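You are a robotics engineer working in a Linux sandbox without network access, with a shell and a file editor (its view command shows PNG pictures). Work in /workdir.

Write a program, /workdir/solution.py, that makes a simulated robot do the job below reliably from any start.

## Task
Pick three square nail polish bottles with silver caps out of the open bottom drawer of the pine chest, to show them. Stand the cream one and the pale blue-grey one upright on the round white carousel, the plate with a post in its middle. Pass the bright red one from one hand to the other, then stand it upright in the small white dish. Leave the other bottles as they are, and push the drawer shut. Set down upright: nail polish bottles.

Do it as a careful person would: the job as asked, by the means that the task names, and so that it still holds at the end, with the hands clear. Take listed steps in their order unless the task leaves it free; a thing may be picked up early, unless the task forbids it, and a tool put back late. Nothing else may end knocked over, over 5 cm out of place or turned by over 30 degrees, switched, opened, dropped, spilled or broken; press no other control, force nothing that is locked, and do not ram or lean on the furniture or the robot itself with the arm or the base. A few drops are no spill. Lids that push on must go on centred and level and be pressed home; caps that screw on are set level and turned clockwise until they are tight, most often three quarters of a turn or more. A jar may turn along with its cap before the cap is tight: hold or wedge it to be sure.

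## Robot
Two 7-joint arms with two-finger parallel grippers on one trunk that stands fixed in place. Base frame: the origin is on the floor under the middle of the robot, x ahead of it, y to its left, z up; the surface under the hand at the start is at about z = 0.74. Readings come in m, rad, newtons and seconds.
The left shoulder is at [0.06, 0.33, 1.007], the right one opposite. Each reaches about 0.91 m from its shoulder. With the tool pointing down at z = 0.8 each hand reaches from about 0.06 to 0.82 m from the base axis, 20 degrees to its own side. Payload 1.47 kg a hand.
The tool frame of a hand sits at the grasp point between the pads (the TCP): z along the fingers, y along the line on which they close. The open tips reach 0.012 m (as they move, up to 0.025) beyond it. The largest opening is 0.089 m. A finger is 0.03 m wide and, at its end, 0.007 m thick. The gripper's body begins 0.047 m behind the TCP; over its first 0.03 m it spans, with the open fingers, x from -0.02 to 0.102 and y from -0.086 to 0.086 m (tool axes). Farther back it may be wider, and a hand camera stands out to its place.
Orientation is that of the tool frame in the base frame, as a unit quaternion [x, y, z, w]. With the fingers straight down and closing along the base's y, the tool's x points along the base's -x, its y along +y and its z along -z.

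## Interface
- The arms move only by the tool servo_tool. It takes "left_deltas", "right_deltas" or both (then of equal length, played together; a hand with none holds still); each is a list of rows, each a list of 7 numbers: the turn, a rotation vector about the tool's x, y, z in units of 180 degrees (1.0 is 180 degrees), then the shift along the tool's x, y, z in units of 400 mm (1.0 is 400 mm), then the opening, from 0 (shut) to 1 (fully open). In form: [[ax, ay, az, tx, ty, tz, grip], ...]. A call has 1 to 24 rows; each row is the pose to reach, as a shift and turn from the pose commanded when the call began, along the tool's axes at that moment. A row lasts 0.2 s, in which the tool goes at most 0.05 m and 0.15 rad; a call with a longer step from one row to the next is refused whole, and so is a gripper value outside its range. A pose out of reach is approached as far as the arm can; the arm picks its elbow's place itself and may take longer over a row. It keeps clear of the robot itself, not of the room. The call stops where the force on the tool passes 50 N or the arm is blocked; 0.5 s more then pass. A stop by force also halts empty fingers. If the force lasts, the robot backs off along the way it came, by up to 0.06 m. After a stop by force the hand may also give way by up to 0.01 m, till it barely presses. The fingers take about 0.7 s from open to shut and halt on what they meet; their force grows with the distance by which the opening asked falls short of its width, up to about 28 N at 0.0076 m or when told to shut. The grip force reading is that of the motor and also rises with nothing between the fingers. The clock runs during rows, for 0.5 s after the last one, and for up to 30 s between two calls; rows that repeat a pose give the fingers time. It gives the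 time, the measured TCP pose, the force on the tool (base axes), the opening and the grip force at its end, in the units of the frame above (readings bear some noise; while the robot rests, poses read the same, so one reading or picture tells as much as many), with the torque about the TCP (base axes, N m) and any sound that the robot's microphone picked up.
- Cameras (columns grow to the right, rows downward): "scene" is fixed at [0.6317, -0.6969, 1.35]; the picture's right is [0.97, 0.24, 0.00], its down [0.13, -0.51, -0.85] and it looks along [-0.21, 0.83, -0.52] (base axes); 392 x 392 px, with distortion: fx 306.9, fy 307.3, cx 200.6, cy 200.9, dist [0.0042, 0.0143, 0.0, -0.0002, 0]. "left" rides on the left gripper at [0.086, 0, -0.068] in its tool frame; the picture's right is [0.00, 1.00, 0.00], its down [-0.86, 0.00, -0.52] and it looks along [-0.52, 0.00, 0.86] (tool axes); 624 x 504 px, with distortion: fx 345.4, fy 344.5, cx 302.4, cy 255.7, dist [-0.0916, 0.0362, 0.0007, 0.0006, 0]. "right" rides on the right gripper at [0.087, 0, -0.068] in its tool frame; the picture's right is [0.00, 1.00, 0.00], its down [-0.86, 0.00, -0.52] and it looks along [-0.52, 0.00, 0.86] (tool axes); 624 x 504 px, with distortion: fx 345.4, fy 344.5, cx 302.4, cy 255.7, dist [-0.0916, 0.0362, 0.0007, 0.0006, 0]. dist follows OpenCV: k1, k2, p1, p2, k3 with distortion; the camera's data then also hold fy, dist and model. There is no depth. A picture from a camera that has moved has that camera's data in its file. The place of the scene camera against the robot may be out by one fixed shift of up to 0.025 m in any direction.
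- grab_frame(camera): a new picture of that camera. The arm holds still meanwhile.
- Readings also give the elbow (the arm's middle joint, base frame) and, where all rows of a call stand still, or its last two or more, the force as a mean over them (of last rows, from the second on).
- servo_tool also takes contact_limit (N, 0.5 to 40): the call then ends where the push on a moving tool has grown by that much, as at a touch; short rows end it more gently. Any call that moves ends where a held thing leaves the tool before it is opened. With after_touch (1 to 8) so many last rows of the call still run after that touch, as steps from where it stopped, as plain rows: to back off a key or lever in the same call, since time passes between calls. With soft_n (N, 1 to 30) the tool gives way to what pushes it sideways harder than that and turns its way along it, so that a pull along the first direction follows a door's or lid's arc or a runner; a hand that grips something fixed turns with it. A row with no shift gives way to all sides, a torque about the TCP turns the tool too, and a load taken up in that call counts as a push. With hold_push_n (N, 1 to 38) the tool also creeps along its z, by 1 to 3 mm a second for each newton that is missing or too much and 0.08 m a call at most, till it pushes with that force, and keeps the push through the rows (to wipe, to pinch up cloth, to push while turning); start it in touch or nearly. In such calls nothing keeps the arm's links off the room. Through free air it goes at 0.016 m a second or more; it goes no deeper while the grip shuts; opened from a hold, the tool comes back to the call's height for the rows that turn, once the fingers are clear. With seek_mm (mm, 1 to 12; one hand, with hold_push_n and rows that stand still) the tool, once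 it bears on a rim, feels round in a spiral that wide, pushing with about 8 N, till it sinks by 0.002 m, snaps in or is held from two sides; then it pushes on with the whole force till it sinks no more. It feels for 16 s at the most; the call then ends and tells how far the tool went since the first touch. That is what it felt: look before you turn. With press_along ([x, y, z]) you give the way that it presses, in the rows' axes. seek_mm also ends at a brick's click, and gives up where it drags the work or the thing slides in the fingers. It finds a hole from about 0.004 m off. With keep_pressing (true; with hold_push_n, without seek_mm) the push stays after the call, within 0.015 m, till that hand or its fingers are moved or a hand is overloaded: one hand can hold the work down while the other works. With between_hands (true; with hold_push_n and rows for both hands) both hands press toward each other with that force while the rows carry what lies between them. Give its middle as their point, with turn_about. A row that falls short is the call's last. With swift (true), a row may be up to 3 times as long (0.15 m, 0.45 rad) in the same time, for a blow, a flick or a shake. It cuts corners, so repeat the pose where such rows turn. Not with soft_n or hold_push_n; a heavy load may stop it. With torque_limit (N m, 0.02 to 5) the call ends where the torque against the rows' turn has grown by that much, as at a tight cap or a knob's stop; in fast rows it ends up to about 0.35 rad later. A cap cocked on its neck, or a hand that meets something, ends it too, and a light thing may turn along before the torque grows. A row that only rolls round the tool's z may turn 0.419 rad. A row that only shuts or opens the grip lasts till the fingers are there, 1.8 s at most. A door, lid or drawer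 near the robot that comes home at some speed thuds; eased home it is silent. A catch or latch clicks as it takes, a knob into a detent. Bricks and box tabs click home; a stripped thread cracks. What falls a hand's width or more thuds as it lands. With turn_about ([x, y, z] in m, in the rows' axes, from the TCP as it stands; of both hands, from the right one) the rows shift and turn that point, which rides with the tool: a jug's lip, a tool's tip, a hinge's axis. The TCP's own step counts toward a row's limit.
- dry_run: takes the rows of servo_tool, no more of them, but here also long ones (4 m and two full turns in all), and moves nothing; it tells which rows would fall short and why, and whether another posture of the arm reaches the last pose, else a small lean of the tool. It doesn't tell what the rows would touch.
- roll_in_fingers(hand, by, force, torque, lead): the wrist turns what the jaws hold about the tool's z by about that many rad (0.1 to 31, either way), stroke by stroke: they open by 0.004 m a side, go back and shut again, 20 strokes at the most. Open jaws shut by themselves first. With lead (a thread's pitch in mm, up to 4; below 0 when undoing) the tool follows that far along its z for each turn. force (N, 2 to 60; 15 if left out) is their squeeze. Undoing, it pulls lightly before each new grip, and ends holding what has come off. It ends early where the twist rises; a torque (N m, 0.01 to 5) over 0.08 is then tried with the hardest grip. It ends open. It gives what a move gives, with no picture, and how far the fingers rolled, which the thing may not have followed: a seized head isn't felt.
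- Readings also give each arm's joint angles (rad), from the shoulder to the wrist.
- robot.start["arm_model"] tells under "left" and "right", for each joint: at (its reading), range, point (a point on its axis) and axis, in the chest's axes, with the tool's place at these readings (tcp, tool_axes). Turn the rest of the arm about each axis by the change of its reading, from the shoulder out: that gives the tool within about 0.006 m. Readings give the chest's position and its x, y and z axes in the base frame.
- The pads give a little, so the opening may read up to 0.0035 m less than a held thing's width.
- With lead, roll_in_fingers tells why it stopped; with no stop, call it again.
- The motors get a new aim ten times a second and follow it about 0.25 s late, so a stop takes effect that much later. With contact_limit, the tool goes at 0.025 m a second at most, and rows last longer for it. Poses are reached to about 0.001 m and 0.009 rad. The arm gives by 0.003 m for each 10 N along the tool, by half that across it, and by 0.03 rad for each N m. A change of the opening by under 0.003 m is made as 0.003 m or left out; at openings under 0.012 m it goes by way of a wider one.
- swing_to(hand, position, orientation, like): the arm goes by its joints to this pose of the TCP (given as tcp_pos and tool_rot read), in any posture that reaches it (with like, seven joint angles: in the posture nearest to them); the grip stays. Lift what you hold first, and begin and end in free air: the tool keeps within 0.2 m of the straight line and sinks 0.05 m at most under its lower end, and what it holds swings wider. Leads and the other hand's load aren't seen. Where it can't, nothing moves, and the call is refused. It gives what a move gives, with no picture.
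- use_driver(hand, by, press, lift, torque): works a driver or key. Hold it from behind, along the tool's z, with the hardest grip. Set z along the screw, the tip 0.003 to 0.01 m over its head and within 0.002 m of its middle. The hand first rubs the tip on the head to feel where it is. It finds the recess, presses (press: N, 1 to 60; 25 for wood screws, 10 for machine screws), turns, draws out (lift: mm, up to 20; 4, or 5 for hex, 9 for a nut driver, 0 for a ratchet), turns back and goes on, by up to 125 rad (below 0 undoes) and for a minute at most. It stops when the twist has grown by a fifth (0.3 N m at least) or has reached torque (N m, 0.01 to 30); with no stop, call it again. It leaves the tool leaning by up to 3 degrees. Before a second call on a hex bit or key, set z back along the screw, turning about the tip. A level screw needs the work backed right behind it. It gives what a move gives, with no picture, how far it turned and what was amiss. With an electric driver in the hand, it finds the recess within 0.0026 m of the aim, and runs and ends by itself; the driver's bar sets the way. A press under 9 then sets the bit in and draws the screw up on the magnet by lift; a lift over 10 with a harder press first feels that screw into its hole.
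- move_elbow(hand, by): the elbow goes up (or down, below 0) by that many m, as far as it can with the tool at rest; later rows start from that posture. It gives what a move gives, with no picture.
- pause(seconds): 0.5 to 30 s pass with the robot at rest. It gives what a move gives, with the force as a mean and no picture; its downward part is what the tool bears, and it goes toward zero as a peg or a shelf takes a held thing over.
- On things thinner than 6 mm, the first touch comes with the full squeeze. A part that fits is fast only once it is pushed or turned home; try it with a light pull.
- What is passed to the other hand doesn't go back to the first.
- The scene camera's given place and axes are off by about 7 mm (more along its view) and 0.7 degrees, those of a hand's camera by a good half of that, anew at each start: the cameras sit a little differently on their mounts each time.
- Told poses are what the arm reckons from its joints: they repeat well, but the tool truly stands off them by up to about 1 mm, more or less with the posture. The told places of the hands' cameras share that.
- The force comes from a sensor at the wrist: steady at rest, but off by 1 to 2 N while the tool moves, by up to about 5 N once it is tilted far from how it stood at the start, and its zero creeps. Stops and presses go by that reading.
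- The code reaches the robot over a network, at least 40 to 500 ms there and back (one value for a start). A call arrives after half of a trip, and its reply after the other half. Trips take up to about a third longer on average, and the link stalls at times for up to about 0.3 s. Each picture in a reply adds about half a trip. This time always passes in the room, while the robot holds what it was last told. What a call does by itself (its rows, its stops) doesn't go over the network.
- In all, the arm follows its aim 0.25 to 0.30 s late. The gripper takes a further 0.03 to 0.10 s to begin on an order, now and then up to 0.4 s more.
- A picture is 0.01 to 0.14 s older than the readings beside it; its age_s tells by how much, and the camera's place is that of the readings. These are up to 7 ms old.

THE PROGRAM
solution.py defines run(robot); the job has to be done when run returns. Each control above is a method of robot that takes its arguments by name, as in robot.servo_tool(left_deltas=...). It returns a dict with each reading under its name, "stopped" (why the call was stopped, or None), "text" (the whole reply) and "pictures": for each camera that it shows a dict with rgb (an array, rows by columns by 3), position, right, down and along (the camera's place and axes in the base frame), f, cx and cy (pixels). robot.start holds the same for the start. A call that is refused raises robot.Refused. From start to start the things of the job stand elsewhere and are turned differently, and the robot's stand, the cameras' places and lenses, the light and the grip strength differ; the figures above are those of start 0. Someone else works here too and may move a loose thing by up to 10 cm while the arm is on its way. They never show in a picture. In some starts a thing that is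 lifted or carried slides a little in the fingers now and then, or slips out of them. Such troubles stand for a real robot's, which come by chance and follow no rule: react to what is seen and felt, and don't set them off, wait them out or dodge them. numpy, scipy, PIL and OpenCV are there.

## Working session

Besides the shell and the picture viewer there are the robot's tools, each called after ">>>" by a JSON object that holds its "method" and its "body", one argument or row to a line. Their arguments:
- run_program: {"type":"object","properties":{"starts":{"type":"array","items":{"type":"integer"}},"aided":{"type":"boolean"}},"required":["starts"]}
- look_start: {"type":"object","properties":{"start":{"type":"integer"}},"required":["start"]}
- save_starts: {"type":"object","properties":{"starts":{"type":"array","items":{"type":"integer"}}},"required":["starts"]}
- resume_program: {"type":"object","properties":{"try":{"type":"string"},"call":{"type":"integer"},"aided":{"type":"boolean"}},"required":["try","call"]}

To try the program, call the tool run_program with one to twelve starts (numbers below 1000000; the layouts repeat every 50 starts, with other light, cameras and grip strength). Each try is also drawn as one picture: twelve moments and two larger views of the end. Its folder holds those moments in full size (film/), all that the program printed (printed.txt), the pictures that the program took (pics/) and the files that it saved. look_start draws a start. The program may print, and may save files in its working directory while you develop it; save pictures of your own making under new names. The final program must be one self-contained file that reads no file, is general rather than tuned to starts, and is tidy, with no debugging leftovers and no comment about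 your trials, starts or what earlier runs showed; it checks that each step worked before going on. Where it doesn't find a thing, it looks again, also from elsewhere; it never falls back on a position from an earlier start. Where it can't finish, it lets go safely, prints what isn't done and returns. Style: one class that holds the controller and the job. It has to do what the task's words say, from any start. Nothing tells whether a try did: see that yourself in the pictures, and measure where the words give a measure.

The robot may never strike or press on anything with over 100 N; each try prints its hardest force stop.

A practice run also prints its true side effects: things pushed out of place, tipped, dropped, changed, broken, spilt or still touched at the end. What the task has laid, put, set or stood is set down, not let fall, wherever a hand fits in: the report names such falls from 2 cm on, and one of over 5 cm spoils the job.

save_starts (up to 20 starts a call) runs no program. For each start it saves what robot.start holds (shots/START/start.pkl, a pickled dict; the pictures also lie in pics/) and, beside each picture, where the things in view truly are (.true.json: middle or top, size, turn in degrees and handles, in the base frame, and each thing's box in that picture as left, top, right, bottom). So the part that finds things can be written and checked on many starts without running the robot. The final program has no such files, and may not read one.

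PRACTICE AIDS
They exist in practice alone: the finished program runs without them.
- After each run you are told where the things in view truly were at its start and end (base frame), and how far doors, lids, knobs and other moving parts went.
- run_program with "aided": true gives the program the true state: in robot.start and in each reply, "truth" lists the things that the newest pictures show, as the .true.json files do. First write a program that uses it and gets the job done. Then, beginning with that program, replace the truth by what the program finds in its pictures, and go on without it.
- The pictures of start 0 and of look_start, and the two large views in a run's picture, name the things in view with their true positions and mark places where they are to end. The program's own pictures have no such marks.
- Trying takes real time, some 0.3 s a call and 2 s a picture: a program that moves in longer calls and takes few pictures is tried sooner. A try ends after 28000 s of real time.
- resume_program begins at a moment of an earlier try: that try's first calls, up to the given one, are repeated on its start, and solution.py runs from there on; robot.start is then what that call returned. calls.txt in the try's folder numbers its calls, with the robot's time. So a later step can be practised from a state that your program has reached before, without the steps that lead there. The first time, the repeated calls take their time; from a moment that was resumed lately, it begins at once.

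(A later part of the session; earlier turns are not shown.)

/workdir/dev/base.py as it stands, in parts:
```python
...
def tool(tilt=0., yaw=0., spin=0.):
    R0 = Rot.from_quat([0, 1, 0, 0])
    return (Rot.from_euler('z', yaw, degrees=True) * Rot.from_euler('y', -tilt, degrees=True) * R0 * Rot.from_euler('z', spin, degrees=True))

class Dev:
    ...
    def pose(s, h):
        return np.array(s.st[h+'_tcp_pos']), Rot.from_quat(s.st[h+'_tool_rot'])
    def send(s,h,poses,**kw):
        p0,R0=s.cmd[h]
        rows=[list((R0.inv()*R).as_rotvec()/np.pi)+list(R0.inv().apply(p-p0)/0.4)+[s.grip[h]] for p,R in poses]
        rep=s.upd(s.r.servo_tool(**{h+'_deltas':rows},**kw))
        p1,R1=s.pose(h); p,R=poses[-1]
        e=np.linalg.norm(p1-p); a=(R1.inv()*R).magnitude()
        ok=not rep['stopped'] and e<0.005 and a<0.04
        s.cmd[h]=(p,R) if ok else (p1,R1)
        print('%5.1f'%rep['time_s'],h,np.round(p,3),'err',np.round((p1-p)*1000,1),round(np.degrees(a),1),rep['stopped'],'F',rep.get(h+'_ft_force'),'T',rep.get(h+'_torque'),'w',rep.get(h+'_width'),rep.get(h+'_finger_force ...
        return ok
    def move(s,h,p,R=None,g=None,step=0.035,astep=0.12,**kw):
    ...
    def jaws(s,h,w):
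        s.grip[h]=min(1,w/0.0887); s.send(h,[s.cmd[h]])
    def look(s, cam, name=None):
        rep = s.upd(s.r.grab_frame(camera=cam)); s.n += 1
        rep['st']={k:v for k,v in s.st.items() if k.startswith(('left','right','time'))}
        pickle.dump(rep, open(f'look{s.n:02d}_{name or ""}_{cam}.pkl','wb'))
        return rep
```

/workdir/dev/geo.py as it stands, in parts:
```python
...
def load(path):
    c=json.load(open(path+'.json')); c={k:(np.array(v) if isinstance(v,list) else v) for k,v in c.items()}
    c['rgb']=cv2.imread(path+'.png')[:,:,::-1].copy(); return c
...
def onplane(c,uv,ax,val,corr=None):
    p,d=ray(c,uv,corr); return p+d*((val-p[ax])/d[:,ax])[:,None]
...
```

```bash
cd /workdir; cat > dev/kin.py <<'E'
import numpy as np,pickle,sys
sys.path.insert(0,'/workdir/dev')
from scipy.spatial.transform import Rotation as Rot
from scipy.optimize import least_squares
from base import tool
st=pickle.load(open('/workdir/shots/0/start.pkl','rb')); M=st['arm_model']; CH=np.array([0,0,1.007])
def fk(h,q):
    m=M[h]; R=np.eye(3); t=np.zeros(3); pts=[]
    for a,p,q0,qi in zip(m['axis'],m['point'],m['at'],q):
        p=np.array(p); pts.append(R@p+t+CH); Ri=Rot.from_rotvec(np.array(a)/np.linalg.norm(a)*(qi-q0)).as_matrix(); t=t+R@(p-Ri@p); R=R@Ri
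    return R@np.array(m['tcp'])+t+CH, R@np.array(m['tool_axes']).T, pts
def ik(h,p,R,q0=None):
    q0=np.array(M[h]['at'] if q0 is None else q0); P0,R0,_=fk(h,q0); R0=Rot.from_matrix(R0); q=q0
    for t in np.linspace(0,1,7)[1:]:
        pt=P0+t*(np.array(p)-P0); Rt=R0*Rot.from_rotvec((R0.inv()*R).as_rotvec()*t)
        def f(q):
            a,b,_=fk(h,q); return np.r_[(a-pt)*5,Rot.from_matrix(Rt.as_matrix().T@b).as_rotvec(),0.05*q[2]]
        r=least_squares(f,q,max_nfev=30); q=r.x
    q[6]=(q[6]+np.pi)%(2*np.pi)-np.pi
    return q,np.linalg.norm(r.fun[:6])
def show(n,h,p,R,q0=None):
    q,e=ik(h,p,R,q0); rg=np.array(M[h]['range']); mg=np.minimum(q-rg[:,0],rg[:,1]-q)
    print(n,np.round(p,3),np.round(q,2),'err %.3f'%e,'margin %.2f j%d'%(mg.min(),mg.argmin()+1),'wrist',np.round(fk(h,q)[2][5],2)); return q
if __name__=='__main__':
    for hx,hy in[(0.555,-0.098),(0.555,0.103),(0.505,0.153),(0.605,0)]:
        show('survey','left',[hx+0.13,hy+0.09,0.99],tool(10))
        show('A20','left',[hx+0.206,hy+0.122,1.03],tool(20))
        show('B25','left',[hx+0.242,hy+0.114,0.96],tool(25))
    for h in(-45,-55,-65):
        for foot in([0.30,-0.08,0.80],[0.33,-0.05,0.80]):
            show('hoL%d'%h,'left',np.array(foot)+[0,0,0.085],tool(30,h))
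            q=show('hoR','right',np.array(foot)+[0,0,0.035],tool(-55,h))
    for dish in([0.25,-0.3],[0.3,-0.37],[0.2,-0.2],[0.27,0.02],[0.34,0.05],[0.49,-0.09],[0.4,-0.26]):
        for h in(30,60,90,120): show('dish%d'%h,'right',dish+[0.78],tool(-55,h-180),q)
E
python3 dev/kin.py; python3 - <<'E'
import sys; sys.path.insert(0,'/workdir/dev')
from geo import *
c=load('/workdir/shots/0/pics/000_right'); print(onplane(c,[[312,22],[10,28]],2,0.74))
E
```

```text
survey [ 0.685 -0.008  0.99 ] [ 0.52  0.83  0.    0.81 -0.09  1.35 -2.61] err 0.000 margin 0.45 j7 wrist [0.58 0.03 1.22]
A20 [0.761 0.024 1.03 ] [ 0.46  1.04 -0.02  0.4  -0.14  1.37 -2.68] err 0.029 margin 0.37 j7 wrist [0.61 0.06 1.23]
B25 [0.797 0.016 0.96 ] [ 0.45  1.17 -0.01  0.4  -0.19  1.18 -2.65] err 0.014 margin 0.40 j7 wrist [0.63 0.05 1.15]
survey [0.685 0.193 0.99 ] [ 0.23  0.44 -0.    1.43 -0.04  1.1  -2.9 ] err 0.000 margin 0.16 j7 wrist [0.57 0.21 1.22]
A20 [0.761 0.225 1.03 ] [ 0.16  0.57 -0.    1.19 -0.07  1.04 -2.95] err 0.000 margin 0.10 j7 wrist [0.61 0.24 1.24]
B25 [0.797 0.217 0.96 ] [ 0.17  0.68 -0.    1.25 -0.1   0.78 -2.92] err 0.000 margin 0.14 j7 wrist [0.63 0.23 1.15]
survey [0.635 0.243 0.99 ] [ 0.16  0.23  0.    1.73 -0.03  1.   -2.97] err 0.000 margin 0.09 j7 wrist [0.52 0.26 1.22]
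A20 [0.711 0.275 1.03 ] [ 0.09  0.34  0.    1.53 -0.04  0.92 -3.03] err 0.000 margin 0.03 j7 wrist [0.56 0.28 1.24]
B25 [0.747 0.267 0.96 ] [ 0.1   0.47 -0.    1.6  -0.07  0.65 -2.99] err 0.000 margin 0.06 j7 wrist [0.57 0.28 1.15]
survey [0.735 0.09  0.99 ] [ 0.36  0.85  0.    0.77 -0.06  1.36 -2.77] err 0.000 margin 0.28 j7 wrist [0.62 0.12 1.22]
A20 [0.811 0.122 1.03 ] [ 0.3   1.05 -0.02  0.4  -0.09  1.32 -2.84] err 0.058 margin 0.21 j7 wrist [0.64 0.15 1.23]
B25 [0.847 0.114 0.96 ] [ 0.3   1.18 -0.02  0.4  -0.12  1.11 -2.82] err 0.047 margin 0.24 j7 wrist [0.67 0.14 1.15]
hoL-45 [ 0.3   -0.08   0.885] [ 0.99 -0.06 -0.    2.57 -0.69  0.16 -2.27] err 0.000 margin 0.59 j4 wrist [0.22 0.08 1.07]
hoR [ 0.3   -0.08   0.835] [ 0.32  0.18  0.    2.42  0.87  1.26 -2.64] err 0.000 margin 0.41 j7 wrist [ 0.39 -0.22  1.03]
hoL-45 [ 0.33  -0.05   0.885] [ 0.9  -0.09 -0.    2.62 -0.55  0.11 -2.5 ] err 0.000 margin 0.54 j4 wrist [0.24 0.11 1.07]
hoR [ 0.33  -0.05   0.835] [ 0.36  0.28  0.    2.28  0.9   1.27 -2.59] err 0.000 margin 0.46 j7 wrist [ 0.42 -0.19  1.03]
hoL-55 [ 0.3   -0.08   0.885] [ 1.01 -0.07  0.    2.61 -0.3   0.08 -2.8 ] err 0.000 margin 0.25 j7 wrist [0.21 0.09 1.06]
hoR [ 0.3   -0.08   0.835] [ 0.3   0.11  0.    2.53  1.    1.18 -2.62] err 0.000 margin 0.43 j7 wrist [ 0.36 -0.24  1.03]
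hoL-55 [ 0.33  -0.05   0.885] [ 0.96 -0.1   0.    2.66  0.03  0.06  3.11] err 0.000 margin -0.06 j7 wrist [0.22 0.1  1.06]
hoR [ 0.33  -0.05   0.835] [ 0.35  0.2  -0.    2.4   1.03  1.18 -2.58] err 0.000 margin 0.48 j7 wrist [ 0.39 -0.21  1.03]
hoL-65 [ 0.3   -0.08   0.885] [ 1.08 -0.07  0.    2.61  0.34  0.08  2.75] err 0.000 margin 0.30 j7 wrist [0.2  0.07 1.06]
hoR [ 0.3   -0.08   0.835] [ 0.3   0.03 -0.    2.64  1.15  1.1  -2.6 ] err 0.000 margin 0.45 j7 wrist [ 0.33 -0.25  1.03]
hoL-65 [ 0.33  -0.05   0.885] [ 1.01 -0.09  0.    2.62  0.58  0.12  2.46] err 0.000 margin 0.54 j4 wrist [0.21 0.09 1.07]
hoR [ 0.33  -0.05   0.835] [ 0.36  0.13  0.    2.51  1.18  1.08 -2.56] err 0.000 margin 0.49 j7 wrist [ 0.36 -0.22  1.03]
dish30 [ 0.25 -0.3   0.78] [-0.7  -0.73 -0.01  3.49  1.61  0.9  -2.67] err 0.031 margin -0.33 j4 wrist [ 0.09 -0.36  0.97]
dish60 [ 0.25 -0.3   0.78] [-0.8  -0.18 -0.    3.13  1.18  1.02 -2.93] err 0.000 margin 0.02 j4 wrist [ 0.16 -0.43  0.98]
dish90 [ 0.25 -0.3   0.78] [-0.64  0.04  0.    2.87  0.83  1.11 -2.93] err 0.000 margin 0.12 j7 wrist [ 0.23 -0.46  0.98]
dish120 [ 0.25 -0.3   0.78] [-0.42  0.18 -0.    2.65  0.54  1.22 -2.95] err 0.000 margin 0.10 j7 wrist [ 0.32 -0.45  0.98]
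dish30 [ 0.3  -0.37  0.78] [-0.85 -0.17 -0.    3.13  1.64  0.93 -2.92] err 0.000 margin 0.03 j4 wrist [ 0.15 -0.44  0.98]
dish60 [ 0.3  -0.37  0.78] [-0.87  0.05 -0.    2.86  1.09  1.05 -2.89] err 0.000 margin 0.17 j7 wrist [ 0.2  -0.5   0.98]
dish90 [ 0.3  -0.37  0.78] [-0.74  0.22  0.    2.6   0.71  1.19 -2.88] err 0.000 margin 0.17 j7 wrist [ 0.28 -0.53  0.98]
dish120 [ 0.3  -0.37  0.78] [-0.54  0.35  0.    2.38  0.42  1.33 -2.94] err 0.000 margin 0.11 j7 wrist [ 0.37 -0.52  0.98]
dish30 [ 0.2  -0.2   0.78] [ 1.25 -0.71  0.32  3.5   4.35  0.65  2.87] err 0.065 margin -1.29 j5 wrist [ 0.07 -0.29  0.97]
dish60 [ 0.2  -0.2   0.78] [-0.02 -0.67 -0.1   3.49  1.74  0.83 -2.76] err 0.051 margin -0.33 j4 wrist [ 0.1  -0.33  0.97]
dish90 [ 0.2  -0.2   0.78] [-0.23 -0.22 -0.    3.17  1.22  1.01 -2.93] err 0.000 margin -0.02 j4 wrist [ 0.18 -0.36  0.98]
dish120 [ 0.2  -0.2   0.78] [-0.08  0.01 -0.    2.91  0.86  1.1  -2.94] err 0.000 margin 0.12 j7 wrist [ 0.27 -0.35  0.98]
dish30 [0.27 0.02 0.78] [1.26 0.15 0.   2.71 4.05 0.77 2.87] err 0.000 margin -1.00 j5 wrist [ 0.14 -0.08  0.98]
dish60 [0.27 0.02 0.78] [ 1.02  0.1  -0.    2.76  3.11  0.69 -3.13] err 0.000 margin -0.08 j7 wrist [ 0.19 -0.12  0.98]
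dish90 [0.27 0.02 0.78] [ 0.79  0.15 -0.    2.7   2.17  0.78 -2.86] err 0.000 margin 0.20 j7 wrist [ 0.25 -0.14  0.98]
dish120 [0.27 0.02 0.78] [ 0.63  0.29 -0.    2.49  1.43  0.97 -2.71] err 0.000 margin 0.35 j7 wrist [ 0.32 -0.14  0.98]
dish30 [0.34 0.05 0.78] [1.07 0.27 0.   2.52 3.9  0.68 2.85] err 0.000 margin -0.84 j5 wrist [ 0.21 -0.05  0.98]
dish60 [0.34 0.05 0.78] [ 0.9   0.25 -0.    2.54  2.93  0.61 -3.05] err 0.000 margin 0.00 j7 wrist [ 0.25 -0.08  0.98]
dish90 [0.34 0.05 0.78] [ 0.72  0.3  -0.    2.48  2.02  0.76 -2.74] err 0.000 margin 0.32 j7 wrist [ 0.31 -0.11  0.98]
dish120 [0.34 0.05 0.78] [ 0.59  0.45  0.    2.24  1.32  1.   -2.6 ] err 0.000 margin 0.46 j7 wrist [ 0.39 -0.11  0.97]
dish30 [ 0.49 -0.09  0.78] [ 0.51  0.29  0.    2.47  3.11  0.58 -3.13] err 0.000 margin -0.07 j7 wrist [ 0.35 -0.17  0.98]
dish60 [ 0.49 -0.09  0.78] [ 0.34  0.33 -0.    2.43  2.17  0.7  -2.75] err 0.000 margin 0.30 j7 wrist [ 0.38 -0.22  0.98]
dish90 [ 0.49 -0.09  0.78] [ 0.19  0.45 -0.    2.23  1.43  0.95 -2.58] err 0.000 margin 0.48 j7 wrist [ 0.45 -0.26  0.97]
dish120 [ 0.49 -0.09  0.78] [ 0.16  0.66  0.    1.87  0.93  1.27 -2.54] err 0.000 margin 0.51 j7 wrist [ 0.54 -0.26  0.97]
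dish30 [ 0.4  -0.26  0.78] [ 0.   -0.02  0.    2.94  2.52  0.78 -2.99] err 0.000 margin 0.07 j7 wrist [ 0.26 -0.33  0.98]
dish60 [ 0.4  -0.26  0.78] [-0.24  0.11  0.    2.78  1.67  0.91 -2.83] err 0.000 margin 0.23 j7 wrist [ 0.3  -0.39  0.98]
dish90 [ 0.4  -0.26  0.78] [-0.29  0.29  0.    2.5   1.08  1.1  -2.76] err 0.000 margin 0.30 j7 wrist [ 0.37 -0.42  0.98]
dish120 [ 0.4  -0.26  0.78] [-0.21  0.46 -0.    2.2   0.68  1.32 -2.77] err 0.000 margin 0.28 j7 wrist [ 0.46 -0.41  0.98]
[[ 0.25060597 -0.11431345  0.74      ]
 [ 0.25137359 -0.4626108   0.74      ]]
```

```bash
cd /workdir; python3 - <<'E'
s=open('dev/base.py').read()
a=s.index("        print('%5.1f'"); b=s.index("        return ok")
s=s[:a]+"""        ex=[l for l in rep['text'].split('\\n') if not l.startswith(('left_','right_','chest','time_s','stopped in')) and 'joints allow' not in l]
        print('%5.1f'%rep['time_s'],h,np.round(p,3),'err',np.round((p1-p)*1000,1),round(np.degrees(a),1),(rep['stopped'] or '')[:110],'F',rep.get(h+'_ft_force'),'w',rep.get(h+'_width'),rep.get(h+'_finger_force'),rep[h+'_joint angles'],ex)
        s.watch(h)
"""+s[b:]
s+='''    def watch(s,h):
        T=s.truth; bs=[t for t in T if t['name']=='nail polish bottle'][:3]+[t for t in T if t['name']=='trinket dish']
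        if not hasattr(s,'last'): s.last={}
        for i,t in enumerate(bs):
            c=np.array(t['centre']); key=('world',c,t['tilt'])
            for hh in('left','right'):
                p,R=s.pose(hh); l=R.inv().apply(c-p)
                if np.linalg.norm(l)<0.09 and s.st[hh+'_finger_force']>5: key=(hh,l,t['tilt']); break
            o=s.last.get(i)
            if o is None or o[0]!=key[0] or np.linalg.norm(o[1]-key[1])>0.0025 or abs(o[2]-key[2])>3:
                print('      EVENT',i,key[0],np.round(key[1]*1000,1),'tilt',t['tilt'],'yaw',t['yaw'],'(same frame)' if o and o[0]==key[0] else ''); s.last[i]=key
'''
open('dev/base.py','w').write(s)
E
cat > dev/e5.py <<'E'
def run(robot):
    d = Dev(robot)
    get=lambda n:[t for t in d.truth if t['name']==n]
    H=np.array(get('bottom drawer')[0]['handles'][0]); car=np.array(get('polish carousel')[0]['top'])
    L,Rr='left','right'; Z=lambda a:Rot.from_euler('z',a,degrees=True)
    d.move(Rr,[0.33,-0.28,1.10],tool()); d.look(Rr,'table')
    d.move(L,[0.34,car[1]-0.05,1.08],tool(0,15)); d.look(L,'table')
    d.move(L,[H[0]+0.12,H[1]+0.07,0.99],tool(5)); d.look(L,'survey')
    d.move(L,[H[0]+0.17,H[1]+0.11,0.95],tool(10)); d.look(L,'survey')
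    for i in range(3):
        t=get('nail polish bottle')[i]; b=np.array([*t['centre'][:2],t['foot_top_z'][1]+0.0225])
        R=tool([25,27,30][i]); e=0.015
        tcp=b-R.apply([0,0,0.025-e])+[-0.002,0,0]
        d.move(L,[tcp[0]-0.06,tcp[1],0.99],R,g=0.026/0.0887)
        d.move(L,tcp+[0,0,0.04],R); d.look(L,'hover')
        d.move(L,tcp,R,step=0.005,contact_limit=5)
        d.jaws(L,0)
        d.move(L,tcp+[0,0,0.085],R,step=0.012)
        d.move(L,tcp+[-0.05,0,0.14],R); d.look(L,'lift')
        drop=tcp[2]-0.801; off=tcp-b
        if i<2:
            Y=Z(20); goal=car+Y.apply([-0.03,0.038*(1 if i==0 else -1),0])
            at=np.r_[goal[:2]+Y.apply(off)[:2],goal[2]+drop]
            d.move(L,[at[0],at[1],tcp[2]+0.14],Y*R)
            d.move(L,at+[0,0,0.02],Y*R); d.look(L,'low')
            d.move(L,at-[0,0,0.005],Y*R,step=0.003,contact_limit=3)
            d.jaws(L,0.035)
            d.move(L,d.cmd[L][0]+[0,0,0.05],Y*R,step=0.015)
            d.move(L,[at[0],at[1],1.0],Y*R)
        else:
            foot=np.array([0.33,-0.07,0.86]); Y=Z(-45)
            at=np.r_[foot[:2]+Y.apply(off)[:2],foot[2]+drop]
            d.move(L,[at[0]+0.04,at[1],tcp[2]+0.14],Y*R)
            d.move(L,at,Y*R)
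            R2=tool(-55,-45); g=foot+[0,0,0.025]; t2=g-R2.apply([0,0,0.025-0.013])
            d.move(Rr,t2+R2.apply([0,0,-0.07]),R2,g=0.06/0.0887); d.look(Rr,'ho0'); d.look('scene'); d.look(L,'ho')
            d.move(Rr,t2,R2,step=0.01,contact_limit=5)
            d.jaws(Rr,0); d.jaws(L,0.04)
            d.move(L,at+(Y*R).apply([0,0,-0.06]),Y*R,step=0.015); d.look(Rr,'ho3')
            d.move(L,[0.35,0.2,1.05],tool(20,0))
            dish=np.array(get('trinket dish')[0]['centre'])
            hd=100 if dish[0]<H[0]-0.14 else 65
            Y2=Z(hd-135)
            at=np.r_[dish[:2],0.748]+Y2.apply(t2-foot)
            d.move(Rr,at+[0,0,0.10],Y2*R2); d.look(Rr,'dish')
            d.move(Rr,at+[0,0,0.015],Y2*R2)
            d.move(Rr,at-[0,0,0.005],Y2*R2,step=0.003,contact_limit=3)
            d.jaws(Rr,0.05)
            d.move(Rr,d.cmd[Rr][0]+(Y2*R2).apply([0,0,-0.06]),Y2*R2,step=0.015); d.look(Rr,'placed')
            d.move(Rr,d.cmd[Rr][0]+[0,0,0.15],Y2*R2); d.move(Rr,[0.33,-0.28,1.10],tool(0,0))
    R=tool(50); tip=np.array([H[0]+0.021-0.0096,H[1]+0.06,0.885]); t=tip-R.apply([0,0,0.025])
    d.move(L,t+[-0.03,0,0.12],R,g=0); d.move(L,t+[-0.015,0,0],R)
    d.move(L,t+[0.01,0,0],R,step=0.003,contact_limit=2)
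    for x in (0.12,0.24): d.move(L,t+[x,0,0],R,step=0.006)
    d.move(L,t+[0.27,0,0],R,step=0.002,contact_limit=10)
    d.move(L,d.cmd[L][0]+[-0.15,0,0.1],tool(30),g=1); d.look(L,'end')
E
cat dev/base.py dev/e5.py > solution.py
```

```text
(no output)
```

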